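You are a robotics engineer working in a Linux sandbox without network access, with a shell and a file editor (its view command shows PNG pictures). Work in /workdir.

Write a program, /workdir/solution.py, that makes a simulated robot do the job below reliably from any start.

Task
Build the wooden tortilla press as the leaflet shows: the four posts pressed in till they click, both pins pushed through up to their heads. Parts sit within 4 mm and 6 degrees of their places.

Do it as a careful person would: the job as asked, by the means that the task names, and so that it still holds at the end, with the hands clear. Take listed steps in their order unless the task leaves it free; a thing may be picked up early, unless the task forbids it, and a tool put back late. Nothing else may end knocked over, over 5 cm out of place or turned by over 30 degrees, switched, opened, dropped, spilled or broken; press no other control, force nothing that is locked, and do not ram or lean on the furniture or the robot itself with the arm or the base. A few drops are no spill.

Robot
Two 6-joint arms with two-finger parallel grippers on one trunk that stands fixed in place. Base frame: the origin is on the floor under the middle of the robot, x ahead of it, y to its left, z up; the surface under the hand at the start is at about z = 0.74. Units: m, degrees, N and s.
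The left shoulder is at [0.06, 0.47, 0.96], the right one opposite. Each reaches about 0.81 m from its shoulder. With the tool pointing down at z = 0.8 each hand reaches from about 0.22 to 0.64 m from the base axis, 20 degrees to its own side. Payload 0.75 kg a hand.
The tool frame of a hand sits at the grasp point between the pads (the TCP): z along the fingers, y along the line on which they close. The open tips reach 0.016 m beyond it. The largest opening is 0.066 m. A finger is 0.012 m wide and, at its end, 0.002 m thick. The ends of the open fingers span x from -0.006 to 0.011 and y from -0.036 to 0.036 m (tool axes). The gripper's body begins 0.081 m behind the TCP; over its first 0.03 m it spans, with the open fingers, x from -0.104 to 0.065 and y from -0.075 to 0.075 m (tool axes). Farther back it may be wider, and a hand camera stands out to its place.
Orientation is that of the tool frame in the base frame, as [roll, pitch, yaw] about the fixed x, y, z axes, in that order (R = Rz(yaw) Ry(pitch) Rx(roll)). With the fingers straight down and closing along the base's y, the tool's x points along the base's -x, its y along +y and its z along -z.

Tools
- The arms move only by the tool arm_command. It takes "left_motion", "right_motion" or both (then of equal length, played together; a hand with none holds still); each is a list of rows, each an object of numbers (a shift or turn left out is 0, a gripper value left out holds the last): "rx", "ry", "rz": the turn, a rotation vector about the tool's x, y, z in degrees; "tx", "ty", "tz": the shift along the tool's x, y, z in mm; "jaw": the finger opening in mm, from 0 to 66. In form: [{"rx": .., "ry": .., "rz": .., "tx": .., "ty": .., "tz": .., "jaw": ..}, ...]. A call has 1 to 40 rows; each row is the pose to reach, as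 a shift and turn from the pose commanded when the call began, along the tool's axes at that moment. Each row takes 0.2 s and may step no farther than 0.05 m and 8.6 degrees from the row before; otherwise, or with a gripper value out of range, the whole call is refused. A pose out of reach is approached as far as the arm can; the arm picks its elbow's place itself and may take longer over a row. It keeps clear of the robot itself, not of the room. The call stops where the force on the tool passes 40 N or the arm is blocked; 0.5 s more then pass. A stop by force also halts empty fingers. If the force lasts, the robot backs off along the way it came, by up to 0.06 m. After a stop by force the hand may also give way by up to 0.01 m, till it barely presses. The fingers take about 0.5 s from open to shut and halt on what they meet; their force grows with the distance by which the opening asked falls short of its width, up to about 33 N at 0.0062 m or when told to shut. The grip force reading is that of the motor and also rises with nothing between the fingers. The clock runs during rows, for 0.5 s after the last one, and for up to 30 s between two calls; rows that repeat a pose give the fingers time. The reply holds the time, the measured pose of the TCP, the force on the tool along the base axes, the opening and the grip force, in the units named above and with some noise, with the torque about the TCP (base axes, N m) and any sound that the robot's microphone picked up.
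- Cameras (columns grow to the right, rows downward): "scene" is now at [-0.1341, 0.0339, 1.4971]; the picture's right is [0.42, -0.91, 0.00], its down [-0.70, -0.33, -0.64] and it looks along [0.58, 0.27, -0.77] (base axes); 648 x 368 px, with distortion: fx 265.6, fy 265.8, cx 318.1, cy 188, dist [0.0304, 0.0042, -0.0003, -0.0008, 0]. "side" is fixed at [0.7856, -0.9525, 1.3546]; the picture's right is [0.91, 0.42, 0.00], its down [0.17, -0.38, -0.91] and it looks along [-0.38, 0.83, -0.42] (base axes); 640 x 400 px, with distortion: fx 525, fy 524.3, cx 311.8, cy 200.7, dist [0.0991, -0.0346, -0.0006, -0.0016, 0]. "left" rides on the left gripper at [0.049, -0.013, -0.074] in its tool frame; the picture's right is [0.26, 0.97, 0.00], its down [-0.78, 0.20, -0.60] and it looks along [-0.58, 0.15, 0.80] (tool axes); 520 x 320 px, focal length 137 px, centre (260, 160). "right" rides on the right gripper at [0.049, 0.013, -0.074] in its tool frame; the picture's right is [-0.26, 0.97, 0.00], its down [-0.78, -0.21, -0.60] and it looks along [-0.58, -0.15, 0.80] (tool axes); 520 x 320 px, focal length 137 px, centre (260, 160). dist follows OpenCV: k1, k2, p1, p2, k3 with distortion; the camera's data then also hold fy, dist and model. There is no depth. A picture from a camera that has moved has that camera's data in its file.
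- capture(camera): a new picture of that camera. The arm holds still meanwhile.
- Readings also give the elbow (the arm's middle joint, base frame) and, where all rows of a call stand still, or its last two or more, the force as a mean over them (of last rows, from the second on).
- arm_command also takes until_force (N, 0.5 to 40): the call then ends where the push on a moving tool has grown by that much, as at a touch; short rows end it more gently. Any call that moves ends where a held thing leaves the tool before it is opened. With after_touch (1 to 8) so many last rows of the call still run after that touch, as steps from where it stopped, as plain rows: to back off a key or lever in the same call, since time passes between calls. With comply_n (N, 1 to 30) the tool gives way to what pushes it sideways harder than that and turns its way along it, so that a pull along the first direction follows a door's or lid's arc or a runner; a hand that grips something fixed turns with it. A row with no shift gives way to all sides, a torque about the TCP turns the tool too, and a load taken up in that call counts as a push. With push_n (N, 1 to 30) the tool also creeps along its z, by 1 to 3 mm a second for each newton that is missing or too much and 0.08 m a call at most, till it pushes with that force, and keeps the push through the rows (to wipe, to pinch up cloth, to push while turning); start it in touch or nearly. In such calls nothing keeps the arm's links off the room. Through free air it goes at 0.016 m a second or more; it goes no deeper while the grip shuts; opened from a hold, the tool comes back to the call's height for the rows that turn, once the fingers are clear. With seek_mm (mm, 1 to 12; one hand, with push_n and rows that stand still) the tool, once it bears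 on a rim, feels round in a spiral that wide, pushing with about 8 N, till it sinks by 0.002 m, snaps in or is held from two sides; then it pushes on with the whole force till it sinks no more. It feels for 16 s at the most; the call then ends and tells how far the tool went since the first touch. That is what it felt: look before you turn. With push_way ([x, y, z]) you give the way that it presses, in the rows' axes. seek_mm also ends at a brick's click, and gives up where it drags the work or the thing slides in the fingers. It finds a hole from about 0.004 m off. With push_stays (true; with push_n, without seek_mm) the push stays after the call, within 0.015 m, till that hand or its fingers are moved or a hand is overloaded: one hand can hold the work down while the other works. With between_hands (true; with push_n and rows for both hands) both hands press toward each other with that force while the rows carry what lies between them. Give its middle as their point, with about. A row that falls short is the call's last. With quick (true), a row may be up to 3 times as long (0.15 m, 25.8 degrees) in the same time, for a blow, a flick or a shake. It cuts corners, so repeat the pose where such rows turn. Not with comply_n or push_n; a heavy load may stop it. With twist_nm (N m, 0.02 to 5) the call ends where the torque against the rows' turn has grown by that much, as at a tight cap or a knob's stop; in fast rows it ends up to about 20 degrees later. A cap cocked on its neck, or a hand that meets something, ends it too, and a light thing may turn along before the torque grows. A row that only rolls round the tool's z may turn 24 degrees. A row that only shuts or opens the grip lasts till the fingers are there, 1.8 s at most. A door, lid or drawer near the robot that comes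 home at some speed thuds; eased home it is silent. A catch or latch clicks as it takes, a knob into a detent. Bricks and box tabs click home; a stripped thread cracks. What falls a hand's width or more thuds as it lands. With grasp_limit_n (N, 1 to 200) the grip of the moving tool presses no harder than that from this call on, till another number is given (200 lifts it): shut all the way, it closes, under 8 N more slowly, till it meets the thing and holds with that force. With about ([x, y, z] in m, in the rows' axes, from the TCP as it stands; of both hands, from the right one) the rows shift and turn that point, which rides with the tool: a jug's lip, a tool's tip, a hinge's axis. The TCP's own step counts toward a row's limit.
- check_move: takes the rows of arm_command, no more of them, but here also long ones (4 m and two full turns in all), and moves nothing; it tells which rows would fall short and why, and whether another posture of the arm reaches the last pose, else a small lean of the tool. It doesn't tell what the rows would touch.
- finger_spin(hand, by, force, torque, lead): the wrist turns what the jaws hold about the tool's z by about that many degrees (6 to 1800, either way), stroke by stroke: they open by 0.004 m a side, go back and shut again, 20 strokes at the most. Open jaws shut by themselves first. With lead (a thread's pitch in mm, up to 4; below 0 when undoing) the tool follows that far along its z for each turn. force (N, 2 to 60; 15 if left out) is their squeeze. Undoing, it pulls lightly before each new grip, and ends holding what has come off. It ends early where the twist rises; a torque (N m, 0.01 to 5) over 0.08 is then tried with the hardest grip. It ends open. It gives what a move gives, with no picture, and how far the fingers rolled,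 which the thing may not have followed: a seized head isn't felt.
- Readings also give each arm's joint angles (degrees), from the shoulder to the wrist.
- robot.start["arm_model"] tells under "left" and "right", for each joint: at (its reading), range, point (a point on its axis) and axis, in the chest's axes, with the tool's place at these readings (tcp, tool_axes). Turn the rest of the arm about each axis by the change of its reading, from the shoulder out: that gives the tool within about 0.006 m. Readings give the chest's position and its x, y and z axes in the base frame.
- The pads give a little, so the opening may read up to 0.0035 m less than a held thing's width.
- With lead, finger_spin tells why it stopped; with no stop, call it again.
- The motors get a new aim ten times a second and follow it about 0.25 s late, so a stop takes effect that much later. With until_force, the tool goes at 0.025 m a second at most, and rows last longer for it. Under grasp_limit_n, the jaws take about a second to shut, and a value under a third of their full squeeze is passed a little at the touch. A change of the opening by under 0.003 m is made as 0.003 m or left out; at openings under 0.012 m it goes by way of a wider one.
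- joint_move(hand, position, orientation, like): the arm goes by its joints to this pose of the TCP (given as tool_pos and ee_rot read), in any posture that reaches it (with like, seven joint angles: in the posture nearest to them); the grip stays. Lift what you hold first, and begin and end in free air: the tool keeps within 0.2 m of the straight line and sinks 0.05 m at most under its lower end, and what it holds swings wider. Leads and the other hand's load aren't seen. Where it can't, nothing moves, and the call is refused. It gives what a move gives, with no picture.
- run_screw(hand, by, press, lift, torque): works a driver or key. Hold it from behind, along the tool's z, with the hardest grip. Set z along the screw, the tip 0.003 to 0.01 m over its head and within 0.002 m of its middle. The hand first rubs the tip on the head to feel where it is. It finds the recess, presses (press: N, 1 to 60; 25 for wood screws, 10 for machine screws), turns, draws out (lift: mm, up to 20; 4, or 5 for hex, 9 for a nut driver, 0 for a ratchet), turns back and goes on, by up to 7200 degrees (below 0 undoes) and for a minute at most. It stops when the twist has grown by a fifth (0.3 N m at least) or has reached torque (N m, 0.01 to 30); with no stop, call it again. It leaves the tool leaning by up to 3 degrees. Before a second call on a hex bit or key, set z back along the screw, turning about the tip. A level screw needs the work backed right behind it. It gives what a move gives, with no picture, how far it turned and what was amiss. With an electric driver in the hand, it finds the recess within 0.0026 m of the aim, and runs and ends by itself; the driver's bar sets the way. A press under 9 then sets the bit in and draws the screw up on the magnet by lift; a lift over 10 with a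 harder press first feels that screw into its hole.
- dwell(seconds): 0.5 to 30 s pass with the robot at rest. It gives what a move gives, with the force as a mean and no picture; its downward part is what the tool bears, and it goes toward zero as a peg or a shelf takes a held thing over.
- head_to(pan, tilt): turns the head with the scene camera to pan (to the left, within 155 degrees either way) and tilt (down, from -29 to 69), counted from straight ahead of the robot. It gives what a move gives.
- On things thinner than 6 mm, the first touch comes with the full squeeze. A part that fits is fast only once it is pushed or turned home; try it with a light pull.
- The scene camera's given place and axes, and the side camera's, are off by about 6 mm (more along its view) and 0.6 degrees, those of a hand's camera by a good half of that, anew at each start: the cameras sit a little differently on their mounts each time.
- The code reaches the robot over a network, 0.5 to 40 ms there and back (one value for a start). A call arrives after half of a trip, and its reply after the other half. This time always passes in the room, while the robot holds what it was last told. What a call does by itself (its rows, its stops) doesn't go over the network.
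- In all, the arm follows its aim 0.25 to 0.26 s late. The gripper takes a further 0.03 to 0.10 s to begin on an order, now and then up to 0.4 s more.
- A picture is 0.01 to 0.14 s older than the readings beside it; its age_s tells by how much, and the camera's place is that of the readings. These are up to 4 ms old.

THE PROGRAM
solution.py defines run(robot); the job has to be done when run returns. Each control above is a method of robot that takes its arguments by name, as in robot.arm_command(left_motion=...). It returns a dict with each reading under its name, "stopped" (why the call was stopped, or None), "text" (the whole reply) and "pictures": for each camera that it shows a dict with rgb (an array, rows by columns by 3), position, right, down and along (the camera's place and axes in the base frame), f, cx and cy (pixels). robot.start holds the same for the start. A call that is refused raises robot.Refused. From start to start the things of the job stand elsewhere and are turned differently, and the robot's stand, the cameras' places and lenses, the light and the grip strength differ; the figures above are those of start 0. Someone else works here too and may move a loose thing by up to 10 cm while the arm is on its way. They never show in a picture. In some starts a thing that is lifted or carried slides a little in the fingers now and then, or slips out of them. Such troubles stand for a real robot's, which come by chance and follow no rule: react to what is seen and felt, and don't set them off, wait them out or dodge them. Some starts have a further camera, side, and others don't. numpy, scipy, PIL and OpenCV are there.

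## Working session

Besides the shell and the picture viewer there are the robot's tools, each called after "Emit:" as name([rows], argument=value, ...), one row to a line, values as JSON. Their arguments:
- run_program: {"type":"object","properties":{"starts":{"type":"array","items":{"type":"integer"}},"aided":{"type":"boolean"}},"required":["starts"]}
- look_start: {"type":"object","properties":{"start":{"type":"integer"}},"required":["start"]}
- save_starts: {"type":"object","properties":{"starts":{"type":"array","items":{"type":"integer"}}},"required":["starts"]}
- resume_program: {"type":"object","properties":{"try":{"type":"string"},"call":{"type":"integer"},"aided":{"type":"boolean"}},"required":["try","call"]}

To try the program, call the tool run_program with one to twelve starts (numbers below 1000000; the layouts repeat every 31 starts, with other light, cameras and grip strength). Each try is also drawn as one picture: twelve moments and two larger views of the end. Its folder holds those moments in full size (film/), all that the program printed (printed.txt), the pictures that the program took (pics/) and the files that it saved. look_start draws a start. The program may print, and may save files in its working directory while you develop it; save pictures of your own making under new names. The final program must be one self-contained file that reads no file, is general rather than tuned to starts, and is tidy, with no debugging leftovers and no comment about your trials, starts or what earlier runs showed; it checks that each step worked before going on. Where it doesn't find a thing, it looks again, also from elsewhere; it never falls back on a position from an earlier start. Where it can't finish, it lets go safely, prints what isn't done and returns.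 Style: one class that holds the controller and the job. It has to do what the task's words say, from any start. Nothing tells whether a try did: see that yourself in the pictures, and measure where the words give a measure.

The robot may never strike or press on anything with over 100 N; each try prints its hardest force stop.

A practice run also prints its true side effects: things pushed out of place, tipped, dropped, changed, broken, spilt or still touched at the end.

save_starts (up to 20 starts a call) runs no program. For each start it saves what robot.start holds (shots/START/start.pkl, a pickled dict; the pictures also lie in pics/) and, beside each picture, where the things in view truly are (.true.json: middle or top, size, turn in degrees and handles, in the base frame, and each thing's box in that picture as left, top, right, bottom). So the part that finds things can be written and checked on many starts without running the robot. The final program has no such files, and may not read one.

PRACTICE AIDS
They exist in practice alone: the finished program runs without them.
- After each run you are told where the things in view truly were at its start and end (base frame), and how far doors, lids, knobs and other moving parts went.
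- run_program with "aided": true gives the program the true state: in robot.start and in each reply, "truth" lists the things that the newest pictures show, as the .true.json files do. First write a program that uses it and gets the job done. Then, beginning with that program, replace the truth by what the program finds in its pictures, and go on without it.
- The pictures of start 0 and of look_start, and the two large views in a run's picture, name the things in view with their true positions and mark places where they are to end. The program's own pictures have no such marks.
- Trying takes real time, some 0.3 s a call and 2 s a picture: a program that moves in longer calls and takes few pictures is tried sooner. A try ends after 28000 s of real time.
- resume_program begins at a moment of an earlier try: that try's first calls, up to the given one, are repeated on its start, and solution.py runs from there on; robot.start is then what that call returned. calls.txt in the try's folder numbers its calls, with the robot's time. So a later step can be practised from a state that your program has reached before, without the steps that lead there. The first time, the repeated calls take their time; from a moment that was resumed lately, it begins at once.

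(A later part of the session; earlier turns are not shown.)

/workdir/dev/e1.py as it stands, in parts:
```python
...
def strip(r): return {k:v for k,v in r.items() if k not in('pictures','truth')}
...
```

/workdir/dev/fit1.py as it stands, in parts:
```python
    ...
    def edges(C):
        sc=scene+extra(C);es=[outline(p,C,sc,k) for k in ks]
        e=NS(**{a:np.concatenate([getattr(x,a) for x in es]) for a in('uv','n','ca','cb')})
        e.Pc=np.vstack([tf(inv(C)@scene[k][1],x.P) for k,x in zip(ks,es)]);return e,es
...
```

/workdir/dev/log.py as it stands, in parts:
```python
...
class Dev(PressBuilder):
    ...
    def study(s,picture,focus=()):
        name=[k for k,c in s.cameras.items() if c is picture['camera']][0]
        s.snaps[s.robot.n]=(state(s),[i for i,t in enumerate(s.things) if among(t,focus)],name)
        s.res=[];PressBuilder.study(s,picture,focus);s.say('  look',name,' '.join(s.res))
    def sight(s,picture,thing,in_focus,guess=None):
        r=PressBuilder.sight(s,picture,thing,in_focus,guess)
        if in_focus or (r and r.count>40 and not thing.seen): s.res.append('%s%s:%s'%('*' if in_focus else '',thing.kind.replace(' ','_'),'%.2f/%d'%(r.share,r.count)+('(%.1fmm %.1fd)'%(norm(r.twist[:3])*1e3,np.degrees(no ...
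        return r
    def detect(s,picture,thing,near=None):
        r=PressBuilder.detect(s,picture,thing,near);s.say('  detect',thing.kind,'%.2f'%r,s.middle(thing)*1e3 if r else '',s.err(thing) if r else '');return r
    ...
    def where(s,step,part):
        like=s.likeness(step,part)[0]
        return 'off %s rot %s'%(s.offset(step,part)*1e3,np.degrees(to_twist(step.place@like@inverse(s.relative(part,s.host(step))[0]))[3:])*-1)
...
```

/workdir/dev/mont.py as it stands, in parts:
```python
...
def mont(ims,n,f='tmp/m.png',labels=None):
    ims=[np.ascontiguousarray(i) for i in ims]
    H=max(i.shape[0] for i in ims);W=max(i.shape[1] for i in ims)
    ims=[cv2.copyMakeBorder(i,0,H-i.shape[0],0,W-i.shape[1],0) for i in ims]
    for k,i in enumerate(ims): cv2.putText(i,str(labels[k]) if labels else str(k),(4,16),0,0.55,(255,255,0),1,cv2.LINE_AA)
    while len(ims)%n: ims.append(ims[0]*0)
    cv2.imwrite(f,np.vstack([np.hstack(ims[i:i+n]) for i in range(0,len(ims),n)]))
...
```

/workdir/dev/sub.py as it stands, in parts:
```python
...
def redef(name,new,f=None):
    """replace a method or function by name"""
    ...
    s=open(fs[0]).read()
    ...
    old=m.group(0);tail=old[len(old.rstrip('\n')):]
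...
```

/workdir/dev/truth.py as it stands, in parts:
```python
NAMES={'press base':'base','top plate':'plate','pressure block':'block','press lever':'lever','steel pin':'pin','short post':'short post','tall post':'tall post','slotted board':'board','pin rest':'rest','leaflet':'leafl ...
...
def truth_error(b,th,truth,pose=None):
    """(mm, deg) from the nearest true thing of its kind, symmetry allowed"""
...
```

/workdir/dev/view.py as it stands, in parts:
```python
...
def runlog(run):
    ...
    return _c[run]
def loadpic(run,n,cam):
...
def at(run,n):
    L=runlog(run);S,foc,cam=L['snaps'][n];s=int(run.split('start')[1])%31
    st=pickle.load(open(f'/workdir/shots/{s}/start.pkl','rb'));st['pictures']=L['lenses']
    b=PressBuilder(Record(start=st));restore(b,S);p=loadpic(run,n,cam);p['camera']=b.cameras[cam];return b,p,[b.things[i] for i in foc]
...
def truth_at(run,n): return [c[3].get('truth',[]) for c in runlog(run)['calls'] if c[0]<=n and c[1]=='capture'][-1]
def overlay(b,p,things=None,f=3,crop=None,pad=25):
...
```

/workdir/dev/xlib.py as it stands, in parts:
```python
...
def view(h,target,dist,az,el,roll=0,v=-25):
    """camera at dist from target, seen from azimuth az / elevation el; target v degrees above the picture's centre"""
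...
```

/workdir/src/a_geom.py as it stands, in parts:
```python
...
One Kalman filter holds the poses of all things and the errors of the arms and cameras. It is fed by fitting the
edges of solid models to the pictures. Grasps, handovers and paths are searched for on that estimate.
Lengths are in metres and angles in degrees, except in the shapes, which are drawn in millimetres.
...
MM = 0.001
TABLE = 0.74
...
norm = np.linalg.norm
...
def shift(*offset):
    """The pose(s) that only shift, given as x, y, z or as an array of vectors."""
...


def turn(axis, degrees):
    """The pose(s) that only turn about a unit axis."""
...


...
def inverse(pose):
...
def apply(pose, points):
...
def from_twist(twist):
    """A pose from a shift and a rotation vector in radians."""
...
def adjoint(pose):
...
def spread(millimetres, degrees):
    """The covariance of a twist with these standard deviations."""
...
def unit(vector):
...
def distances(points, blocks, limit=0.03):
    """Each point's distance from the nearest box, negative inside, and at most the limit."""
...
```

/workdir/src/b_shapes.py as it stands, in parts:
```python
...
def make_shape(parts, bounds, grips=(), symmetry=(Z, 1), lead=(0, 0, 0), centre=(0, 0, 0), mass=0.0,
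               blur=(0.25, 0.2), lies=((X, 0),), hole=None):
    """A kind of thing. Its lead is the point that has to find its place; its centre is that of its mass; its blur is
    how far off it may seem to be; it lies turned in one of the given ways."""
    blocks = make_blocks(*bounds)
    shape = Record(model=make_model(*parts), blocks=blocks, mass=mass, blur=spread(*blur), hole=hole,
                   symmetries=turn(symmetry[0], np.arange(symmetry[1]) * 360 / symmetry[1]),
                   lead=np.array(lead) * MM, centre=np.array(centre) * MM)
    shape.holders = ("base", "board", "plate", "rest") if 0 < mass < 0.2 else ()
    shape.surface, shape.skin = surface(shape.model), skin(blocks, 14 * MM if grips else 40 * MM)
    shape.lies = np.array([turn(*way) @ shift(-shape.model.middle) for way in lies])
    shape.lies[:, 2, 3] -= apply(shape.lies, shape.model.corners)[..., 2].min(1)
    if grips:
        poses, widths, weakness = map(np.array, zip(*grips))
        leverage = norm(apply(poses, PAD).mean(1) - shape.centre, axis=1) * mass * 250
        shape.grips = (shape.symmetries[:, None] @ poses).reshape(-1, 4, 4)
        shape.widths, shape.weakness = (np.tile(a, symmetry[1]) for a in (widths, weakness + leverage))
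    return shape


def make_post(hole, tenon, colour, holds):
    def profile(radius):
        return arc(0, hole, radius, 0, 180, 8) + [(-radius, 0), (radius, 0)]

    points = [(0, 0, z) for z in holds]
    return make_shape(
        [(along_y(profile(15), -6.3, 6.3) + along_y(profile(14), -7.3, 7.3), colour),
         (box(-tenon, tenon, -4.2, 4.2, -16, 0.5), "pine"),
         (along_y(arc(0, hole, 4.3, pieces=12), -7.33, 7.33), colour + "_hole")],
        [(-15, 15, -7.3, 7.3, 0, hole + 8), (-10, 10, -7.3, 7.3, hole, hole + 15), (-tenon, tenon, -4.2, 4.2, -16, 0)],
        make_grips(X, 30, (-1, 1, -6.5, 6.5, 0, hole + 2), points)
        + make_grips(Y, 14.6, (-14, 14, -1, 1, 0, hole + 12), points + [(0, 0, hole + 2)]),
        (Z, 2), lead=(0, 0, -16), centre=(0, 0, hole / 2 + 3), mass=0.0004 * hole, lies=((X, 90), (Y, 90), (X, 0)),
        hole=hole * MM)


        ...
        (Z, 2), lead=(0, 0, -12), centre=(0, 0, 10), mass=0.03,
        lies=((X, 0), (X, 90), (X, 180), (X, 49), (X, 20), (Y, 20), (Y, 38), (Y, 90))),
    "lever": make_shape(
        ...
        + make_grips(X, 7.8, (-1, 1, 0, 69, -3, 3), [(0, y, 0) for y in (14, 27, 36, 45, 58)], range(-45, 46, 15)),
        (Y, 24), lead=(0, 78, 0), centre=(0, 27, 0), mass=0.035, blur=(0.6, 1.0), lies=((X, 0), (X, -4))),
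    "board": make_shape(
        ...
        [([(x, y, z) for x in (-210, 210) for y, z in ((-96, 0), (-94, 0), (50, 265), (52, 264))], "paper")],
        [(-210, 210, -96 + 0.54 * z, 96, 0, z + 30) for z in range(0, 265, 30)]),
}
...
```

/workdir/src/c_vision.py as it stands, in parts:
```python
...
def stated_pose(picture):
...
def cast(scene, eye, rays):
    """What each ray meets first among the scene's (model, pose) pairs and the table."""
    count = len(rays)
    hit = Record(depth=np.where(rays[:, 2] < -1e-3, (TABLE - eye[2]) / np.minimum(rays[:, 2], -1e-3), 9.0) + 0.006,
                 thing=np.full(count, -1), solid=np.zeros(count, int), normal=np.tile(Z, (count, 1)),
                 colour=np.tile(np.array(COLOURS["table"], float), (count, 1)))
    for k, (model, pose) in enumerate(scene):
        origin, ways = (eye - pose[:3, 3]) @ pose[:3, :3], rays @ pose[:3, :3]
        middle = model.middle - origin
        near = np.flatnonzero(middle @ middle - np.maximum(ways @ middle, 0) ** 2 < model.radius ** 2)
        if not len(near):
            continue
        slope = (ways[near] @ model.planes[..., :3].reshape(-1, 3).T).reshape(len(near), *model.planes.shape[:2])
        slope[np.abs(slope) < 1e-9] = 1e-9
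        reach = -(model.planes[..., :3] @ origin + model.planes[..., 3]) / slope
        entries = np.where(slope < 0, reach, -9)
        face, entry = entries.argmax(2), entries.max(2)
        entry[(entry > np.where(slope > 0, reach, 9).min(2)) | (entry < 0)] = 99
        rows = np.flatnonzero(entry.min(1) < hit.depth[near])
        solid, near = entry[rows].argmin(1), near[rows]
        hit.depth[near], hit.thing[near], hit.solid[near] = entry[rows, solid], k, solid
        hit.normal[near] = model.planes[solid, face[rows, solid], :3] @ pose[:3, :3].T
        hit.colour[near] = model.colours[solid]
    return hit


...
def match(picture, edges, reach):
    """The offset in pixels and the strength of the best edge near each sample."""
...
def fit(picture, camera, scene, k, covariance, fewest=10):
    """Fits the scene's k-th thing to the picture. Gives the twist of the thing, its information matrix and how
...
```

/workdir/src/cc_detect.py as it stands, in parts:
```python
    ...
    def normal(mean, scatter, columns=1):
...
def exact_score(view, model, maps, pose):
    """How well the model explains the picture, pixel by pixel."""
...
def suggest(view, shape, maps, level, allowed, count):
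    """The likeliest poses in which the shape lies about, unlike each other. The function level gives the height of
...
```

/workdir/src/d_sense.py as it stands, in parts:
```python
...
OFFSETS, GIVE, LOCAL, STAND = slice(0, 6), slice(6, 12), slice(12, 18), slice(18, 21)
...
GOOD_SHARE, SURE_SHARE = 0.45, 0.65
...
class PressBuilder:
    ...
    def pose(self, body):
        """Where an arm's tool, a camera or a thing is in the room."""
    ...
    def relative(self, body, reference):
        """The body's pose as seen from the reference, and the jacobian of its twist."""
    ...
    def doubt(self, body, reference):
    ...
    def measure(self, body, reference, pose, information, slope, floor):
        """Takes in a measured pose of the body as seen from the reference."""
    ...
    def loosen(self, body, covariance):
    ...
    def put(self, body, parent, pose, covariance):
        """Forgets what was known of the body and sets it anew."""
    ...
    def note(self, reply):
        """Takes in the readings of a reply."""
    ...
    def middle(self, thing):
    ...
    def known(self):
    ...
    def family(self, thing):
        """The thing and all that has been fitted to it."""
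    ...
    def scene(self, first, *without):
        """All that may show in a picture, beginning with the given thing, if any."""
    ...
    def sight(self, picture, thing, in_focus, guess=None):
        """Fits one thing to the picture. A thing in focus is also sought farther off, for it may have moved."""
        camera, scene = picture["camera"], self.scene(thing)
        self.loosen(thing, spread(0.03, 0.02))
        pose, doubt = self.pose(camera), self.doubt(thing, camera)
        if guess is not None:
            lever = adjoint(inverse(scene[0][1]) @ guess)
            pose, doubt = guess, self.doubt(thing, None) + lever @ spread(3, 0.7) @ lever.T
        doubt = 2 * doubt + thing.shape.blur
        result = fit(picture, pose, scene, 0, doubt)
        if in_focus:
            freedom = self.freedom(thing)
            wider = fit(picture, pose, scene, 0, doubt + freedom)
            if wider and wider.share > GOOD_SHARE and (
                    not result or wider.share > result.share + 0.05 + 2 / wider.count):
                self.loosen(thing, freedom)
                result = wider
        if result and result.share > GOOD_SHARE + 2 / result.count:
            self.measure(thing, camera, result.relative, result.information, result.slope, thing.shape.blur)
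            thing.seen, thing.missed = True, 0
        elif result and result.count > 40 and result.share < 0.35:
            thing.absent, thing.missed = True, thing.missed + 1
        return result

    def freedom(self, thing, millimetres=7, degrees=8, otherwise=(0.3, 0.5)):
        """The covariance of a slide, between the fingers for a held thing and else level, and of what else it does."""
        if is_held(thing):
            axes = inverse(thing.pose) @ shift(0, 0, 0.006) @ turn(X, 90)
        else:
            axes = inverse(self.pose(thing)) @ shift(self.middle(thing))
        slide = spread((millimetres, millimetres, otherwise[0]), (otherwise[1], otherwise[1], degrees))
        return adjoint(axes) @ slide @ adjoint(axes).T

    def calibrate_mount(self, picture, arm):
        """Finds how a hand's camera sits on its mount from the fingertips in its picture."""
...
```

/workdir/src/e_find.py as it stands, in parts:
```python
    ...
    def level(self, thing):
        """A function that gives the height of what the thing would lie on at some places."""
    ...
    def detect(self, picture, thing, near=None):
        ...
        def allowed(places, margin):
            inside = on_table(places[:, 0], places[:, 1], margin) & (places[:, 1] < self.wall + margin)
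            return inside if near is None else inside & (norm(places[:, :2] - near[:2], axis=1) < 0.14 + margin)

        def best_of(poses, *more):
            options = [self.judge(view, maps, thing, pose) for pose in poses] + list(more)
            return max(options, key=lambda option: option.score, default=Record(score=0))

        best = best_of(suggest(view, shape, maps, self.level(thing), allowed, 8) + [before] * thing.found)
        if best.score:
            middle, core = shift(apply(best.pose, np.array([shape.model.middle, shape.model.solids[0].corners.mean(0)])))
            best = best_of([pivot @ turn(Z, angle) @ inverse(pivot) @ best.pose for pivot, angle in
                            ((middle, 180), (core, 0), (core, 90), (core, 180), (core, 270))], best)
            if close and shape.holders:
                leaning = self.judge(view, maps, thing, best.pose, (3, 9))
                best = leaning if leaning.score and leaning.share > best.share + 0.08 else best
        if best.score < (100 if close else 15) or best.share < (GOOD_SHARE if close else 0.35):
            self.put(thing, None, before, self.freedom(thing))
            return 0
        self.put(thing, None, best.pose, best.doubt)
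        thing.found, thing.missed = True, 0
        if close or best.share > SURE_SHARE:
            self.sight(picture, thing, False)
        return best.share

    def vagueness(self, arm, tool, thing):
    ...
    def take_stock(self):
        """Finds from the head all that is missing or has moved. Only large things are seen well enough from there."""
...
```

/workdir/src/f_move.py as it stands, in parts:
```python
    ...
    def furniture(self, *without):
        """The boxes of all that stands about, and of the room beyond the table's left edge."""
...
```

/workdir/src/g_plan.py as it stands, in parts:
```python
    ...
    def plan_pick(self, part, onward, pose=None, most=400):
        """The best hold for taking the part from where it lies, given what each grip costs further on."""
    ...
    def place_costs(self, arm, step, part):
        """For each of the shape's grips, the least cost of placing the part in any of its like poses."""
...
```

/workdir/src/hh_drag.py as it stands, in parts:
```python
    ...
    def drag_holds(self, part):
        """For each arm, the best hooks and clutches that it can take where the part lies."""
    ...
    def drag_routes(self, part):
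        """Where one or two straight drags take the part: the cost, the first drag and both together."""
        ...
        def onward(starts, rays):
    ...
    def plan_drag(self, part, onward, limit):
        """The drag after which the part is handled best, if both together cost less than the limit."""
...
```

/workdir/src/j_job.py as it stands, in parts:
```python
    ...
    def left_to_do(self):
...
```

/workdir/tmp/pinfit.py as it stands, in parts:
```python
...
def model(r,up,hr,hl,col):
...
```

```bash
cd /workdir && cat dev/top.py; cat > dev/why.py <<'E'
import sys
from dev.view import *
for a in sys.argv[1:]:
    run,n=a.split(':');n=int(n);b=top(run,n);step=b.left_to_do()[0]
    print('==',a,step.name,'wall',b.wall,'errors',{s:x.errors[:6].round(1).tolist() for s,x in b.arms.items()})
    parts=[t for t in b.things if t.kind==step.kind and t.parent is None];on=b.onward(step,parts[0])
    print(' onward',{s:(round(float(c.min()),1),int(np.isfinite(c).sum())) for s,c in on.items()},'direct',{s:round(float(b.place_costs(x,step,parts[0]).min()),1) for s,x in b.arms.items()})
    for p in parts:
        zero={s:np.zeros(len(p.shape.grips)) for s in b.arms}
        print(' part',b.middle(p),'yaw',np.degrees(np.arctan2(b.pose(p)[1,2],b.pose(p)[0,2])).round(),'up',b.pose(p)[2,:3],'pick',b.plan_pick(p,on).cost,'any pick',b.plan_pick(p,zero).cost,'drags',p.drags)
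        H=b.drag_holds(p);print('  holds',[(h.arm.side,h.opening,len(h.cost),h.cost.min().round(1)) for h in H])
        R=b.drag_routes(p);print('  routes',len(R),[round(r.cost,1) for r in R[:200:20]])
        r=b.plan_drag(p,on,1000);print('  drag',r and (r.cost,r.first,r.whole,r.hold.cost))
E
./py dev/why.py 018_start19:87 018_start4:84 018_start17:104 018_start6:41
```

```text
from dev.load import *
from dev.mont import mont
def topview(b,mark=(),S=400):
    im=np.full((int(.62*S),int(1.25*S),3),(115,165,205),np.uint8)
    P=lambda p:np.c_[(.78-p[:,1])*S,(.78-p[:,0])*S]
    for t in sorted(b.known(),key=lambda t:b.pose(t)[2,3]+t.shape.model.middle[2]*0):
        m=t.shape.model
        for i in range(len(m.colours)):
            q=P(apply(b.pose(t),m.edges[m.owner==i,:3]));h=cv2.convexHull((q*8).astype(np.int32))
            cv2.fillConvexPoly(im,h,m.colours[i][::-1].tolist(),cv2.LINE_AA,3)
        if any(t is x for x in mark): cv2.circle(im,tuple(P(apply(b.pose(t),m.middle[None]))[0].astype(int)),26,(255,0,0),1)
    for s in SHOULDERS.values():
        for r in (.6,.7): cv2.circle(im,tuple(P(s[None])[0].astype(int)),int(r*S),(90,90,90),1)
    return im
if __name__=='__main__':
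    import sys
    ims=[];L=list(map(int,sys.argv[1:]))
    for s in L:
        b,st,tr=shot(s)
        bad=[p for p in b.things if p.kind in('short post','tall post','block') and not any(np.isfinite(b.pick_ways(a,p).cost).any() for a in b.arms.values())]
        ims.append(topview(b,bad)[:,110:])
    mont(ims,4,labels=L)
== 018_start19:87 green post 2 wall 0.9064297413668196 errors {'left': [0.2, 0.4, 0.2, -0.4, -1.1, -2.9], 'right': [1.2, 0.2, 0.0, -3.0, 0.3, -2.2]}
 onward {'left': (0.6, 724), 'right': (3.8, 548)} direct {'left': 0.6, 'right': inf}
 part [0.6 0.4 0.7] yaw 101.0 up [-0.  1. -0.] pick inf any pick inf drags 0
  holds [('left', 0.0, 120, np.float64(0.1))]
  routes 155 [np.float64(0.2), np.float64(0.6), np.float64(1.0), np.float64(1.4), np.float64(1.8), np.float64(2.6), np.float64(3.1), np.float64(4.2)]
  drag None
== 018_start4:84 green post 2 wall 0.6597779135370057 errors {'left': [-0.2, 0.0, -0.2, -0.9, 2.5, -0.9], 'right': [-0.5, 0.2, 0.0, -0.0, 1.0, 2.2]}
 onward {'left': (0.6, 956), 'right': (3.8, 1092)} direct {'left': 0.6, 'right': 7.7}
 part [0.6 0.1 0.7] yaw 46.0 up [ 0.  1. -0.] pick inf any pick inf drags 0
  holds [('left', 0.0, 96, np.float64(0.2))]
  routes 222 [np.float64(0.2), np.float64(0.5), np.float64(1.0), np.float64(1.4), np.float64(2.0), np.float64(2.5), np.float64(2.8), np.float64(3.1), np.float64(3.3), np.float64(3.6)]
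  drag None
== 018_start17:104 green post 2 wall 0.7444340330092845 errors {'left': [-0.9, -0.3, 0.2, 2.6, 0.5, 2.4], 'right': [-0.4, 0.3, -0.1, 2.2, 0.5, -0.1]}
 onward {'left': (0.7, 772), 'right': (4.2, 1088)} direct {'left': 0.7, 'right': 5.0}
 part [ 0.6 -0.1  0.7] yaw -108.0 up [0. 1. 0.] pick inf any pick inf drags 0
  holds [('right', 0.0, 54, np.float64(0.1))]
  routes 184 [np.float64(0.2), np.float64(1.8), np.float64(3.7), np.float64(4.4), np.float64(4.8), np.float64(5.1), np.float64(5.4), np.float64(5.7), np.float64(6.2), np.float64(12.8)]
  drag None
== 018_start6:41 green post 1 wall 0.7526040501361158 errors {'left': [-0.9, 0.5, -0.5, 2.2, -3.3, 4.8], 'right': [0.2, 0.5, -0.9, -0.3, 1.6, 0.4]}
 onward {'left': (0.6, 1040), 'right': (3.8, 1100)} direct {'left': 0.6, 'right': 4.0}
 part [0.3 0.2 0.7] yaw -64.0 up [-0.   1.  -0.1] pick inf any pick inf drags 0
  holds [('left', 0.0, 120, np.float64(0.0)), ('right', 0.0, 43, np.float64(0.1))]
  routes 100 [np.float64(0.2), np.float64(0.6), np.float64(1.0), np.float64(2.4), np.float64(3.2)]
  drag None
 part [ 0.6 -0.1  0.7] yaw 82.0 up [ 0.2  1.  -0.1] pick inf any pick inf drags 0
  holds [('right', 0.0, 42, np.float64(0.1))]
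  routes 212 [np.float64(0.2), np.float64(1.0), np.float64(1.7), np.float64(2.8), np.float64(3.1), np.float64(3.4), np.float64(3.6), np.float64(3.9), np.float64(5.0), np.float64(10.0)]
  drag None
```

```bash
cd /workdir && cat > dev/lev.py <<'E'
import sys
from dev.view import *
for a in sys.argv[1:]:
    run,n=a.split(':');n=int(n);b=top(run,n);print(a,'stand',{s:(x.errors[STAND]*1e3).round(1).tolist() for s,x in b.arms.items()})
    T=[t for c in runlog(run)['calls'] if c[0]<=n and c[1]=='capture' for t in c[3].get('truth',[])]
    for t in b.known():
        z=apply(b.pose(t),t.shape.model.corners)[:,2].min()
        tt=[x for x in T if NAMES.get(x['name'])==t.kind][::-1];tt=min(tt,key=lambda x:round(norm(x['centre']-b.middle(t)),2))
        print('   %-10s low %.1f true %s'%(t.kind,z*1e3,tt['foot_top_z'][0]),'err',(b.middle(t)-tt['centre'])*1e3,'at',tt['centre'],'sd',np.sqrt(np.diag(adjoint(shift(-b.middle(t))@b.pose(t))@b.doubt(t,None)@adjoint(shift(-b.middle(t))@b.pose(t)).T))[:3]*1e3)
E
./py dev/lev.py 018_start19:87 018_start4:84 018_start17:104 018_start6:41
```

```text
018_start19:87 stand {'left': [-4.1, 3.6, 0.6], 'right': [4.9, 4.6, 1.6]}
   base       low 738.2 true 0.74 err [-0.6  4.4 -1.2] at [0.348, 0.329, 0.751] sd [1.1 0.9 0.3]
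   plate      low 738.6 true 0.74 err [-0.3  5.6 -1. ] at [0.38, 0.63, 0.763] sd [1.7 1.  0.4]
   leaflet    low 739.8 true 0.74 err [-17.7   3.7  -1.2] at [0.721, 0.378, 0.873] sd [1.2 1.4 0.4]
   board      low 738.4 true 0.74 err [ 0.8  3.9 -1.5] at [0.47, 0.01, 0.75] sd [1.  1.  0.3]
   tall post  low 738.4 true 0.74 err [ 0.6  2.8 -1.1] at [0.25, -0.071, 0.747] sd [1.1 0.9 0.3]
   tall post  low 738.2 true 0.74 err [ 0.1  3.9 -0.9] at [0.286, 0.135, 0.747] sd [0.9 0.9 0.3]
   short post low 744.9 true 0.746 err [-1.5  5.4 -1.1] at [0.327, 0.226, 0.777] sd [1.  0.9 0.4]
   short post low 735.8 true 0.74 err [ 1.2  3.1 -3.7] at [0.552, 0.356, 0.747] sd [1.1 1.2 0.5]
   block      low 737.0 true 0.74 err [ 0.7  4.2 -3.1] at [0.6, 0.052, 0.757] sd [1.  1.2 0.4]
   rest       low 740.3 true 0.74 err [ 0.6  3.8 -2.2] at [0.291, 0.024, 0.752] sd [1.  0.9 0.3]
   lever      low 738.0 true 0.74 err [-0.6  5.6 -1.2] at [0.562, 0.549, 0.752] sd [1.5 1.3 0.5]
   pin        low 754.8 true 0.752 err [1.5 3.1 0.3] at [0.285, 0.06, 0.764] sd [1.  1.  0.5]
   pin        low 755.2 true 0.752 err [2.  3.3 0.6] at [0.287, -0.012, 0.764] sd [1.1 1.  0.5]
018_start4:84 stand {'left': [20.2, 1.9, -3.7], 'right': [9.4, -0.1, -0.8]}
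   base       low 736.3 true 0.74 err [ 8.8 -3.7 -3. ] at [0.4, 0.056, 0.751] sd [1.  0.9 0.3]
   plate      low 737.4 true 0.74 err [12.4 -2.6 -2.1] at [0.377, 0.414, 0.763] sd [1.6 1.  0.5]
   leaflet    low 740.8 true 0.74 err [-11.7  -3.8   0.1] at [0.743, -0.025, 0.873] sd [1.  1.1 0.4]
   board      low 737.5 true 0.74 err [ 6.5 -4.2 -1.9] at [0.52, -0.24, 0.75] sd [0.9 0.9 0.3]
   tall post  low 738.5 true 0.74 err [ 5.8 -3.3 -1.1] at [0.405, -0.374, 0.747] sd [1.1 0.9 0.3]
   tall post  low 737.8 true 0.74 err [ 7.2 -3.4 -1.3] at [0.433, -0.207, 0.747] sd [0.9 0.9 0.3]
   short post low 742.7 true 0.746 err [10.  -3.2 -3.3] at [0.376, 0.157, 0.777] sd [1.2 1.  0.5]
   short post low 736.3 true 0.74 err [10.4 -4.9 -3.1] at [0.584, 0.147, 0.747] sd [1.2 1.  0.6]
   block      low 738.0 true 0.74 err [ 6.3 -5.  -2. ] at [0.63, -0.293, 0.757] sd [1.  1.  0.4]
   rest       low 739.2 true 0.74 err [ 7.  -2.  -3.4] at [0.287, -0.209, 0.752] sd [0.9 1.  0.3]
   lever      low 738.0 true 0.74 err [ 8.8 -5.3 -1.6] at [0.615, 0.356, 0.752] sd [1.6 1.1 0.6]
   pin        low 753.3 true 0.752 err [ 6.6 -2.7 -1.1] at [0.285, -0.172, 0.764] sd [1.  1.  0.5]
   pin        low 753.7 true 0.752 err [ 6.5 -2.2 -0.7] at [0.279, -0.244, 0.764] sd [1.1 1.1 0.5]
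018_start17:104 stand {'left': [5.4, -2.9, -3.5], 'right': [4.2, -4.9, 0.3]}
   base       low 735.7 true 0.74 err [ 1.4 -1.6 -3.5] at [0.429, 0.159, 0.751] sd [1.3 0.9 0.3]
   plate      low 735.4 true 0.74 err [ 1.3 -2.5 -4.3] at [0.355, 0.458, 0.763] sd [2.1 0.9 0.5]
   leaflet    low 741.2 true 0.74 err [-17.4  -4.1  -0.6] at [0.784, 0.074, 0.873] sd [1.1 1.6 0.4]
   board      low 737.4 true 0.74 err [ 1.8 -2.6 -1.8] at [0.52, -0.14, 0.75] sd [0.9 1.  0.3]
   tall post  low 739.0 true 0.74 err [ 2.  -3.  -0.6] at [0.387, -0.309, 0.747] sd [1.2 0.8 0.3]
   tall post  low 737.9 true 0.74 err [ 1.8 -3.3 -2. ] at [0.373, -0.208, 0.755] sd [1.  0.8 0.3]
   short post low 742.3 true 0.746 err [ 1.1 -2.4 -3.6] at [0.524, 0.119, 0.777] sd [1.3 1.1 0.5]
   short post low 735.8 true 0.74 err [ 3.  -3.1 -3.4] at [0.608, -0.089, 0.747] sd [1.  1.2 0.5]
   block      low 735.6 true 0.74 err [ 2.7 -1.8 -4.1] at [0.655, -0.21, 0.757] sd [1.1 1.4 0.7]
   rest       low 739.6 true 0.74 err [ 1.9 -3.  -2.5] at [0.345, -0.124, 0.752] sd [0.9 0.8 0.3]
   lever      low 734.7 true 0.74 err [-1.  -4.5 -2.9] at [0.674, 0.498, 0.752] sd [2.4 1.5 0.6]
   pin        low 754.0 true 0.752 err [ 2.1 -2.9 -0.4] at [0.35, -0.16, 0.764] sd [1.  0.9 0.5]
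   pin        low 753.3 true 0.752 err [ 1.7 -2.8 -0.8] at [0.331, -0.091, 0.764] sd [1.  0.9 0.5]
018_start6:41 stand {'left': [-6.7, 1.0, -2.0], 'right': [8.5, -0.2, 0.2]}
   base       low 735.3 true 0.74 err [ 4.  -0.2 -3.7] at [0.446, 0.178, 0.751] sd [0.9 0.9 0.3]
   plate      low 735.1 true 0.74 err [ 4.3  0.2 -4.1] at [0.368, 0.468, 0.763] sd [1.5 1.  0.5]
   leaflet    low 740.1 true 0.74 err [-16.5  -0.6  -0.9] at [0.756, 0.091, 0.873] sd [0.9 1.3 0.5]
   board      low 737.2 true 0.74 err [ 3.1 -0.9 -2. ] at [0.52, -0.14, 0.75] sd [1.  1.  0.4]
   tall post  low 736.9 true 0.74 err [ 3.7 -2.  -2.5] at [0.38, -0.228, 0.747] sd [1.1 1.  0.4]
   tall post  low 734.3 true 0.74 err [ 0.1 -0.1  3.6] at [0.614, 0.145, 0.747] sd [1.  1.1 0.7]
   short post low 733.0 true 0.74 err [ 3.1 -0.5 -5.1] at [0.28, 0.171, 0.747] sd [1.  1.1 0.7]
   short post low 730.2 true 0.74 err [ 5.6 -1.4 -5.4] at [0.616, -0.112, 0.747] sd [1.  1.2 0.6]
   block      low 737.0 true 0.74 err [ 4.4 -1.8 -2.4] at [0.583, 0.038, 0.757] sd [0.9 1.1 0.5]
   rest       low 739.0 true 0.74 err [ 3.  -0.7 -3.5] at [0.29, -0.1, 0.752] sd [0.9 1.  0.4]
   lever      low 739.1 true 0.74 err [ 0.1 -8.  -0.7] at [0.631, 0.412, 0.752] sd [3.2 2.9 0.7]
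   pin        low 753.4 true 0.752 err [ 3.6 -1.6 -2.6] at [0.287, -0.136, 0.764] sd [1.  1.1 0.6]
   pin        low 753.0 true 0.752 err [ 3.3 -1.4 -1.1] at [0.282, -0.064, 0.764] sd [1.1 1.2 0.7]
```

```bash
cd /workdir
cat > dev/replay.py <<'E'
import sys,re,resource
from dev.view import *
def replay(run,upto=None):
    """repeats only the perception of a run up to its first pick"""
    L=runlog(run);s=int(run.split('start')[1])%31
    st=pickle.load(open(f'/workdir/shots/{s}/start.pkl','rb'));st['pictures']=L['lenses']
    b=PressBuilder(Record(start=st));lines=[l.split() for l in open(f'/workdir/runs/{run}/log.txt') if l[:3].strip().isdigit()]
    upto=upto or min([int(l[0]) for l in lines if l[2] in('pick','drag','SETBACK')]+[L['calls'][-1][0]])
    for side,arm in b.arms.items(): b.calibrate_mount(dict(st['pictures'][side],camera=b.cameras[side]),arm)
    stock=False
    for n,name,kw,r in L['calls']:
        if n>upto: break
        if name!='capture': b.note(r);continue
        p=loadpic(run,n,kw['camera']);p['camera']=b.cameras[kw['camera']]
        if kw['camera']=='scene':
            p['camera'].parent.pose=stated_pose(p);b.overview=lambda:p
            if not stock: b.take_stock();stock=True;continue
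        b.study(p)
        for l in lines:
            if int(l[0])==n and l[2]=='detect':
                m=re.match(r'(.*?) (\d\.\d\d) *(\[.*?\])?',' '.join(l[3:]));C=[t for t in b.things if t.kind==m[1]]
                if not m[3]: continue
                near=np.array(m[3][1:-1].split(),float)/1e3;F=[t for t in C if t.found and norm(b.middle(t)-near)<.03]
                t=(F or [t for t in C if not t.found] or [t for t in C if not t.sure] or C)[0];t.sure=False
                t.sure=b.detect(p,t,near)>.55
    return b,[t for c in L['calls'] if c[0]<=upto and c[1]=='capture' for t in c[3].get('truth',[])]
if __name__=='__main__':
  for run in sys.argv[1:]:
    t0=time.time();b,T=replay(run);print(run,'stand',{s:(x.errors[STAND]*1e3).round(1).tolist() for s,x in b.arms.items()},'%.0fs'%(time.time()-t0),'peak MB',resource.getrusage(0).ru_maxrss//1024)
    o=[]
    for t in b.known():
        tt=[x for x in T if NAMES.get(x['name'])==t.kind][::-1];tt=min(tt,key=lambda x:round(norm(x['centre']-b.middle(t)),2))
        o.append('%s%s %s %.0fd'%(t.kind[:5],'' if t.sure else '?',(b.middle(t)-tt['centre'])*1e3,truth_error(b,t,[tt])[1]))
    print('   '+'; '.join(re.sub(' +',' ',x) for x in o))
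E
./py dev/replay.py 018_start4 018_start6
```

```text
018_start4 stand {'left': [20.0, 1.6, -3.0], 'right': [9.7, -0.1, -0.3]} 34s peak MB 652
   base [ 9.1 -2.7 -3.4] 1d; plate [12.7 -2.6 -2.5] 1d; leafl [-11.7 -4.4 -0.4] 1d; board [ 6.6 -4.2 -2.1] 1d; tall [ 6. -3.3 -1.4] 1d; tall [ 7.4 -3.5 -1.4] 3d; short [ 6.4 -4.3 -0.6] 0d; short [10.7 -5.3 -4.4] 2d; block [ 6.6 -4.7 -0.7] 0d; rest [ 7.2 -2. -3.5] 0d; lever [ 9.9 -4.7 -1.1] 1d; pin [ 6.5 -2.6 -0.7] 1d; pin [ 6.4 -1.9 -0.4] 1d
018_start6 stand {'left': [-7.1, 1.0, -2.3], 'right': [8.0, -0.4, 0.5]} 36s peak MB 716
   base [ 3.6 -0.4 -3.7] 0d; plate [ 4. 0. -4.1] 1d; leafl [-16.9 -0.7 -0.8] 1d; board [ 2.7 -1.1 -1.9] 0d; tall [ 3.3 -2.3 -2.4] 0d; tall [ 0.3 -0.5 3.1] 73d; short [ 3.1 -0.7 -4.7] 1d; short [ 4.9 -1.4 -4.6] 14d; block? [ 4.8 -1.8 0.2] 20d; rest [ 2.7 -1. -3.5] 1d; lever [-0.3 -8.3 -0.7] 1d; pin [ 3.2 -1.8 -2.2] 5d; pin [ 2.9 -1.5 -0.9] 1d
```

```bash
cd /workdir && cat > tmp/ed1.py <<'E'
from dev.sub import *
redef('judge','''
    def laid(self, thing, pose):
        """The pose nearest to this one in which the thing lies on what is under it."""
        shape = thing.shape
        lies = (shape.lies[:, None] @ shape.symmetries).reshape(-1, 4, 4)
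        lie = lies[(lies[:, 2, :3] @ pose[2, :3]).argmax()]
        rest, middle = pose @ inverse(lie), apply(pose, shape.model.middle[None])
        yaw = np.degrees(np.arctan2(rest[1, 0] - rest[0, 1], rest[0, 0] + rest[1, 1]))
        return shift(np.r_[middle[0, :2], self.level(thing)(middle)]) @ turn(Z, yaw) @ lie

    def judge(self, view, maps, thing, pose, leaning=False):
        """Fits the thing to the picture from this pose on, and rates the outcome by its colours and its edges."""
        shape = thing.shape
        self.put(thing, None, pose, np.zeros((6, 6)))
        doubt = self.freedom(thing, 3, 5, (3, 9) if leaning else shape.wobble)
        doubt[:3, :3] += np.diag((0.05 * np.ptp(shape.model.corners, axis=0) * (np.abs(pose[2, :3]) < 0.1)) ** 2)
        result = fit(view.picture, view.camera, self.scene(thing), 0,
                     doubt + self.doubt(thing, view.picture["camera"]) / 4, 6)
        if not result:
            return Record(score=0)
        pose = pose @ from_twist(result.twist)
        sunk = distances(apply(pose, shape.skin), self.furniture(*self.family(thing))).min() < -0.012
        colour = 0 if sunk else max(exact_score(view, shape.model, maps, pose), 0)
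        return Record(pose=pose if leaning else self.laid(thing, pose), doubt=doubt, fit=result, share=result.share,
                      score=colour * (result.share + 0.05) ** 1.5)
''')
sub('''        best = best_of(suggest(view, shape, maps, self.level(thing), allowed, 8) + [before] * thing.found)
''','''        best = best_of(suggest(view, shape, maps, self.level(thing), allowed, 8)
                       + [self.laid(thing, before)] * thing.found)
''')
sub("self.judge(view, maps, thing, best.pose, (3, 9))","self.judge(view, maps, thing, best.pose, leaning=True)")
sub('''        if close or best.share > SURE_SHARE:
            self.sight(picture, thing, False)
''','''        if close or best.share > SURE_SHARE:
            self.loosen(thing, self.freedom(thing, 40, 20, (0, 0)))
            self.take_in(picture, thing, best.fit)
''')
sub('''            self.measure(thing, camera, result.relative, result.information, result.slope, thing.shape.blur)
            thing.seen, thing.missed = True, 0
''','''            self.take_in(picture, thing, result)
''')
sub('''    def freedom(self, thing,''','''    def take_in(self, picture, thing, result):
        """Learns from a fit. How far off a thing is shows worst, and the more so the smaller it seems."""
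        ray = unit(inverse(result.relative)[:3, 3] - thing.shape.model.middle)
        depth = 0.1 * norm(result.relative[:3, 3]) ** 2 / (picture["f"] * thing.shape.model.radius)
        floor = thing.shape.blur + block_diag(np.outer(ray, ray) * depth ** 2, np.zeros((3, 3)))
        self.measure(thing, picture["camera"], result.relative, result.information, result.slope, floor)
        thing.seen, thing.missed = True, 0

    def freedom(self, thing,''')
sub('''               blur=(0.25, 0.2), lies=((X, 0),), hole=None):
    """A kind of thing. Its lead is the point that has to find its place; its centre is that of its mass; its blur is
    how far off it may seem to be; it lies turned in one of the given ways."""''','''               blur=(0.25, 0.2), lies=((X, 0),), wobble=(0.3, 0.2), hole=None):
    """A kind of thing. Its lead is the point that has to find its place; its centre is that of its mass; its blur is
    how far off it may seem to be; it lies turned in one of the given ways, to within its wobble."""''')
sub("blur=spread(*blur), hole=hole,","blur=spread(*blur), wobble=wobble, hole=hole,")
sub("        hole=hole * MM)","        wobble=(0.4, 0.7), hole=hole * MM)")
sub("(Y, 20), (Y, 38), (Y, 90))),","(Y, 20), (Y, 38), (Y, 90)), wobble=(1, 2)),")
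sub("lies=((X, 0), (X, -4))),","lies=((X, 0), (X, -4)),\n        wobble=(1, 1)),")
sub("for z in range(0, 265, 30)]),","for z in range(0, 265, 30)], blur=(3, 1), wobble=(2, 1)),")
sub('''        near = np.flatnonzero(middle @ middle - np.maximum(ways @ middle, 0) ** 2 < model.radius ** 2)
        if not len(near):
            continue
        slope = (ways[near] @ model.planes[..., :3].reshape(-1, 3).T).reshape(len(near), *model.planes.shape[:2])
        slope[np.abs(slope) < 1e-9] = 1e-9
        reach = -(model.planes[..., :3] @ origin + model.planes[..., 3]) / slope
        entries = np.where(slope < 0, reach, -9)
        face, entry = entries.argmax(2), entries.max(2)
        entry[(entry > np.where(slope > 0, reach, 9).min(2)) | (entry < 0)] = 99
        rows = np.flatnonzero(entry.min(1) < hit.depth[near])
        solid, near = entry[rows].argmin(1), near[rows]
        hit.depth[near], hit.thing[near], hit.solid[near] = entry[rows, solid], k, solid
        hit.normal[near] = model.planes[solid, face[rows, solid], :3] @ pose[:3, :3].T
        hit.colour[near] = model.colours[solid]
''','''        index = np.flatnonzero(middle @ middle - np.maximum(ways @ middle, 0) ** 2 < model.radius ** 2)
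        for first in range(0, len(index), 2000):
            near = index[first:first + 2000]
            slope = (ways[near] @ model.planes[..., :3].reshape(-1, 3).T).reshape(len(near), *model.planes.shape[:2])
            slope[np.abs(slope) < 1e-9] = 1e-9
            reach = -(model.planes[..., :3] @ origin + model.planes[..., 3]) / slope
            entries = np.where(slope < 0, reach, -9)
            face, entry = entries.argmax(2), entries.max(2)
            entry[(entry > np.where(slope > 0, reach, 9).min(2)) | (entry < 0)] = 99
            rows = np.flatnonzero(entry.min(1) < hit.depth[near])
            solid, near = entry[rows].argmin(1), near[rows]
            hit.depth[near], hit.thing[near], hit.solid[near] = entry[rows, solid], k, solid
            hit.normal[near] = model.planes[solid, face[rows, solid], :3] @ pose[:3, :3].T
            hit.colour[near] = model.colours[solid]
''')
E
./py tmp/ed1.py && (./py dev/replay.py 018_start4 018_start6 018_start0 > tmp/r1.txt & ./py dev/replay.py 018_start17 018_start19 018_start20 > tmp/r2.txt; wait; cat tmp/r1.txt tmp/r2.txt)
```

```text
018_start4 stand {'left': [4.7, 1.1, -1.1], 'right': [0.7, -1.3, 0.1]} 29s peak MB 354
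   base [-3.6 -0.4 -0.2] 0d; plate [-3.3 -0.6 0.1] 0d; leafl [-23.6 -0.3 1.8] 1d; board [-3.6 -1.1 -0.1] 0d; tall [-3.3 -1. -0. ] 0d; tall [-3. -1.2 0.3] 1d; short [-3. -0.9 0.4] 0d; short [-3. -0.7 0.2] 0d; block [-3.2 -0.8 -0.5] 0d; rest [-3.4 -0.7 -2.4] 0d; lever [-4.7 -0.5 -0. ] 1d; pin [-4.3 -1.5 0.4] 0d; pin [-4. -1. 0.7] 1d
018_start6 stand {'left': [-3.4, 1.7, 0.2], 'right': [4.9, 0.3, 0.3]} 26s peak MB 384
   base [ 6. -1.1 -0.3] 0d; plate [ 8.2 -0.2 -0.1] 0d; leafl [-15.2 -4.8 2.2] 1d; board [ 3. -2.7 -0.1] 1d; tall [ 2.9 -2.8 -1.5] 1d; tall [ 6.8 -3. -1.1] 3d; short [ 5.6 -0.4 0.2] 0d; short [ 5.4 -3.8 -1.8] 14d; block [ 5.7 -4.1 0. ] 6d; rest [ 3. -0.9 -2.5] 0d; lever [ 8.6 -2.6 -0.1] 1d; pin [ 3.3 -1.6 -1.4] 4d; pin [ 3.6 -1.3 0.2] 1d
018_start0 stand {'left': [0.6, 1.6, 0.3], 'right': [0.5, -2.0, 2.2]} 27s peak MB 399
   base [-1.4 -1.2 -0.1] 0d; plate [ 0.8 -0.4 0.1] 0d; leafl [-21.2 -5.3 2.9] 0d; board [-2.9 -2.3 0. ] 0d; tall [-2.1 -2.7 -0. ] 1d; tall [-1.9 -3.3 0.2] 1d; short [-2.7 -2.1 -0.6] 10d; short [ 2.2 -2.3 -4. ] 10d; block [-0.7 -3.5 -1.4] 1d; rest [-2.1 -1.7 -2.5] 1d; lever [ 3.1 -2. -0. ] 0d; pin [-3. -1.2 0.2] 1d; pin [-2.2 -2.2 -3.8] 4d
018_start17 stand {'left': [1.1, -0.8, 0.6], 'right': [3.3, -2.8, -1.4]} 32s peak MB 360
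   base [ 2.2 0.9 -0.4] 0d; plate [ 2.3 0.6 -0.1] 0d; leafl [-17.6 -2.7 3.1] 1d; board [ 2.2 -0.6 0.3] 0d; tall [ 1.9 -0.7 0.3] 0d; tall [ 1.9 -0.9 -0.4] 83d; short [ 2.6 -1. 0.3] 1d; short [ 3.6 -0.2 -0.5] 3d; block [ 3.2 -0.1 -1.1] 3d; rest [ 2.2 -0.6 -2.2] 0d; lever [-1. 2.8 -0.1] 0d; pin [ 1.9 -0.8 -0.1] 1d; pin [ 2.1 -0.4 0.5] 0d
018_start19 stand {'left': [-1.7, 0.1, 0.8], 'right': [1.4, 0.7, 0.9]} 25s peak MB 398
   base [ 2.4 -0.9 0. ] 1d; plate [ 3.6 -0. 0.1] 0d; leafl [-16.8 -3.9 1. ] 1d; board [ 1. -2.1 -0.2] 0d; tall [ 0.6 -1.8 -0. ] 0d; tall [ 1.3 -0.7 -0.1] 1d; short [ 1.1 -2.6 -0. ] 0d; short [ 3.4 -3.4 -3.1] 1d; block [ 1.2 -3. -1.9] 1d; rest [ 1. -1.3 -2.1] 0d; lever [ 3. -0.7 -0.1] 1d; pin [ 1.6 -1.6 0.7] 0d; pin [ 1.7 -1.7 1.1] 0d
018_start20 stand {'left': [-1.1, -0.6, -0.9], 'right': [-0.0, -1.3, 0.6]} 28s peak MB 404
   base [-0.2 -1.5 -0.1] 0d; plate [-0.3 0. 0.1] 1d; leafl [-21.6 -4.3 2.6] 1d; board [-1.9 -2.4 -0.2] 0d; tall [-1. -1.5 -0.4] 1d; tall [-0.7 -2.3 0.5] 0d; short [-1.5 -1.2 0.3] 1d; short [-0.2 -2.5 -1.2] 3d; block [-0.6 -2. -1.5] 7d; rest [-1.4 -1.5 -2.5] 0d; lever [ 0.3 -2.4 0. ] 0d; pin [-2.6 -1.6 -0.1] 1d; pin [-1.6 -1.9 -0.3] 5d
```

```bash
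cd /workdir && grep -E "detect (short|pin|block|tall)" runs/018_start0/log.txt | head -20; grep -E "detect (short|pin|block|tall)" runs/018_start6/log.txt | head -14;  grep -E "detect short" runs/018_start19/log.txt | head
```

```text
  4     5   detect tall post 0.86 [405.9  35.9 747.4] [4mm 0d]
  4     5   detect tall post 0.92 [532.1  62.4 747.1] [5mm 0d]
  4     5   detect short post 0.70 [ 335.9 -135.4  770.9] [34mm 95d]
  4     5   detect short post 0.62 [471.4  45.2 747.2] [5mm 1d]
  4     5   detect block 0.72 [ 632.9 -161.7  757.1] [5mm 4d]
 20    57   detect tall post 0.72 [405.6  35.4 747.5] [4mm 1d]
 22    61   detect tall post 0.85 [529.6  61.1 747.2] [3mm 0d]
 25    70   detect short post 0.84 [ 361.5 -144.6  745.5] [4mm 11d]
 28    79   detect short post 0.63 [469.1  43.6 747.2] [3mm 1d]
 30    83   detect short post 0.64 [471.1  44.7 746.5] [5mm 1d]
 33    92   detect block 0.83 [ 633.4 -161.   754.4] [6mm 1d]
 37   102   detect pin 0.81 [260.  -54.2 764.8] [4mm 0d]
 39   106   detect pin 0.79 [ 257.9 -124.9  762.4] [3mm 5d]
 41   110   detect pin 0.84 [ 257.6 -125.8  759.9] [5mm 6d]
 43   113   detect pin 0.79 [258.1 -53.4 762.3] [3mm 4d]
 45   116   detect pin 0.70 [257.7 -53.1 764.2] [2mm 1d]
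 99   188   detect short post 0.76 [468.8  43.4 747.5] [3mm 15d]
114   221   detect short post 0.62 [479.2  49.9 745.9] [6mm 13d]
116   225   detect short post 0.73 [479.   51.3 745.2] [6mm 12d]
134   248   detect short post 0.87 [486.2  50.6 747.7] [4mm 0d]
  4     4   detect tall post 0.96 [ 385.5 -228.7  746.9] [6mm 0d]
  4     4   detect tall post 0.86 [614.7 144.2 747.1] [1mm 0d]
  4     4   detect short post 0.86 [282.8 168.5 747.2] [4mm 1d]
  4     4   detect short post 0.91 [ 619.2 -111.2  747. ] [3mm 2d]
  4     4   detect block 0.81 [587.4  36.  757.3] [5mm 21d]
 20    55   detect tall post 0.98 [ 383.5 -230.3  743.7] [5mm 1d]
 22    61   detect tall post 0.69 [611.9 146.1 754.6] [8mm 81d]
 24    66   detect short post 0.95 [284.1 170.  741.9] [7mm 3d]
 26    70   detect short post 0.69 [ 622.1 -114.2  741.7] [8mm 16d]
 29    78   detect block 0.61 [586.3  38.1 760.7] [5mm 12d]
 31    82   detect block 0.62 [587.6  36.1 752.8] [7mm 5d]
 35    94   detect pin 0.83 [ 290.7 -137.9  761.6] [5mm 4d]
 37    98   detect pin 0.66 [ 291.2 -138.   761.8] [5mm 4d]
 39   102   detect pin 0.76 [286.  -65.5 761.4] [5mm 4d]
  4     5   detect short post 0.80 [357.5 -80.6 747.2] [7mm 1d]
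  4     5   detect short post 0.74 [551.1 359.6 747.1] [4mm 0d]
 27    76   detect short post 0.90 [357.6 -84.1 746.2] [3mm 1d]
 29    81   detect short post 0.83 [553.9 358.8 742.1] [6mm 2d]
 94   191   detect short post 0.70 [552.6 360.3 744.1] [5mm 1d]
100   202   detect short post 0.70 [552.7 360.5 744.3] [5mm 1d]
106   214   detect short post 0.72 [552.6 360.3 744.4] [5mm 1d]
```

```bash
cd /workdir && cat > dev/detv.py <<'E'
import sys
from dev.view import *
# run:n:kind  -> re-detect at that picture and overlay
ims=[];f=int(os.environ.get('F',4));crop=tuple(map(int,os.environ.get('W','90,80').split(',')))
for a in sys.argv[1:]:
    run,n,k=a.split(':');n=int(n);k=k.replace('_',' ');b,p,foc=at(run,n);b.study(p)
    c=b.pose(p['camera']);C=[t for t in b.things if t.kind==k and t.parent is None and t.found];t=min(C,key=lambda t:norm(b.middle(t)-b.pose(p['camera'].parent)[:3,3])+.3*t.sure)
    J=PressBuilder.judge;out=[]
    def judge(s,view,maps,thing,pose,leaning=False):
        r=J(s,view,maps,thing,pose,leaning)
        if r.score: out.append((leaning,round(r.score),round(r.share,2),r.fit.count,np.round(truth_error(s,thing,truth_at(run,n),r.pose)).tolist()))
        return r
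    PressBuilder.judge=judge;sh=b.detect(p,t,b.middle(t));PressBuilder.judge=J
    print(a,round(sh,2),np.round(truth_error(b,t,truth_at(run,n))),sorted(out,key=lambda o:(-o[0],-o[1]))[:4])
    raw=overlay(b,p,[t],f,crop);ims.append(raw)
mont(ims,int(os.environ.get('N',4)),labels=sys.argv[1:])
E
./py dev/detv.py 018_start0:25:short_post 018_start0:99:short_post 018_start0:114:short_post 018_start0:28:short_post 018_start6:26:short_post 018_start6:22:tall_post 018_start19:29:short_post 018_start0:41:pin
```

```text
018_start0:25:short_post 0.84 [ 4. 11.] [(True, 1551, np.float64(0.84), 74, [4.0, 11.0]), (False, 1171, np.float64(0.66), 77, [4.0, 0.0]), (False, 1104, np.float64(0.63), 77, [4.0, 0.0]), (False, 291, np.float64(0.32), 77, [36.0, 90.0])]
018_start0:99:short_post 0.77 [ 3. 14.] [(True, 2050, np.float64(0.77), 80, [3.0, 14.0]), (False, 1217, np.float64(0.51), 82, [3.0, 0.0]), (False, 1078, np.float64(0.47), 83, [3.0, 0.0]), (False, 1065, np.float64(0.46), 84, [3.0, 2.0])]
018_start0:114:short_post 0.62 [4. 2.] [(True, 1618, np.float64(0.59), 107, [4.0, 15.0]), (False, 1804, np.float64(0.62), 107, [4.0, 2.0]), (False, 1704, np.float64(0.59), 109, [4.0, 3.0]), (False, 1652, np.float64(0.59), 104, [4.0, 1.0])]
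018_start0:28:short_post 0.75 [ 3. 10.] [(True, 2408, np.float64(0.75), 125, [3.0, 10.0]), (False, 1718, np.float64(0.59), 122, [3.0, 1.0]), (False, 1682, np.float64(0.58), 122, [3.0, 1.0]), (False, 1661, np.float64(0.58), 122, [3.0, 1.0])]
018_start6:26:short_post 0.68 [ 7. 16.] [(True, 2212, np.float64(0.68), 109, [7.0, 16.0]), (False, 1307, np.float64(0.46), 113, [4.0, 4.0]), (False, 1304, np.float64(0.45), 113, [4.0, 4.0]), (False, 1288, np.float64(0.45), 113, [4.0, 4.0])]
018_start6:22:tall_post 0.7 [ 8. 81.] [(True, 2938, np.float64(0.7), 128, [8.0, 81.0]), (False, 1589, np.float64(0.47), 126, [8.0, 90.0]), (False, 1531, np.float64(0.45), 126, [8.0, 90.0]), (False, 1065, np.float64(0.3), 130, [5.0, 1.0])]
018_start19:29:short_post 0.84 [6. 2.] [(True, 2948, np.float64(0.84), 97, [5.0, 1.0]), (False, 1601, np.float64(0.55), 101, [5.0, 1.0]), (False, 1388, np.float64(0.5), 101, [5.0, 2.0]), (False, 1341, np.float64(0.49), 101, [5.0, 2.0])]
018_start0:41:pin 0.82 [5. 5.] [(True, 1433, np.float64(0.82), 94, [4.0, 5.0]), (False, 1172, np.float64(0.71), 98, [2.0, 1.0]), (False, 1121, np.float64(0.69), 98, [2.0, 1.0]), (False, 952, np.float64(0.64), 100, [2.0, 4.0])]
```

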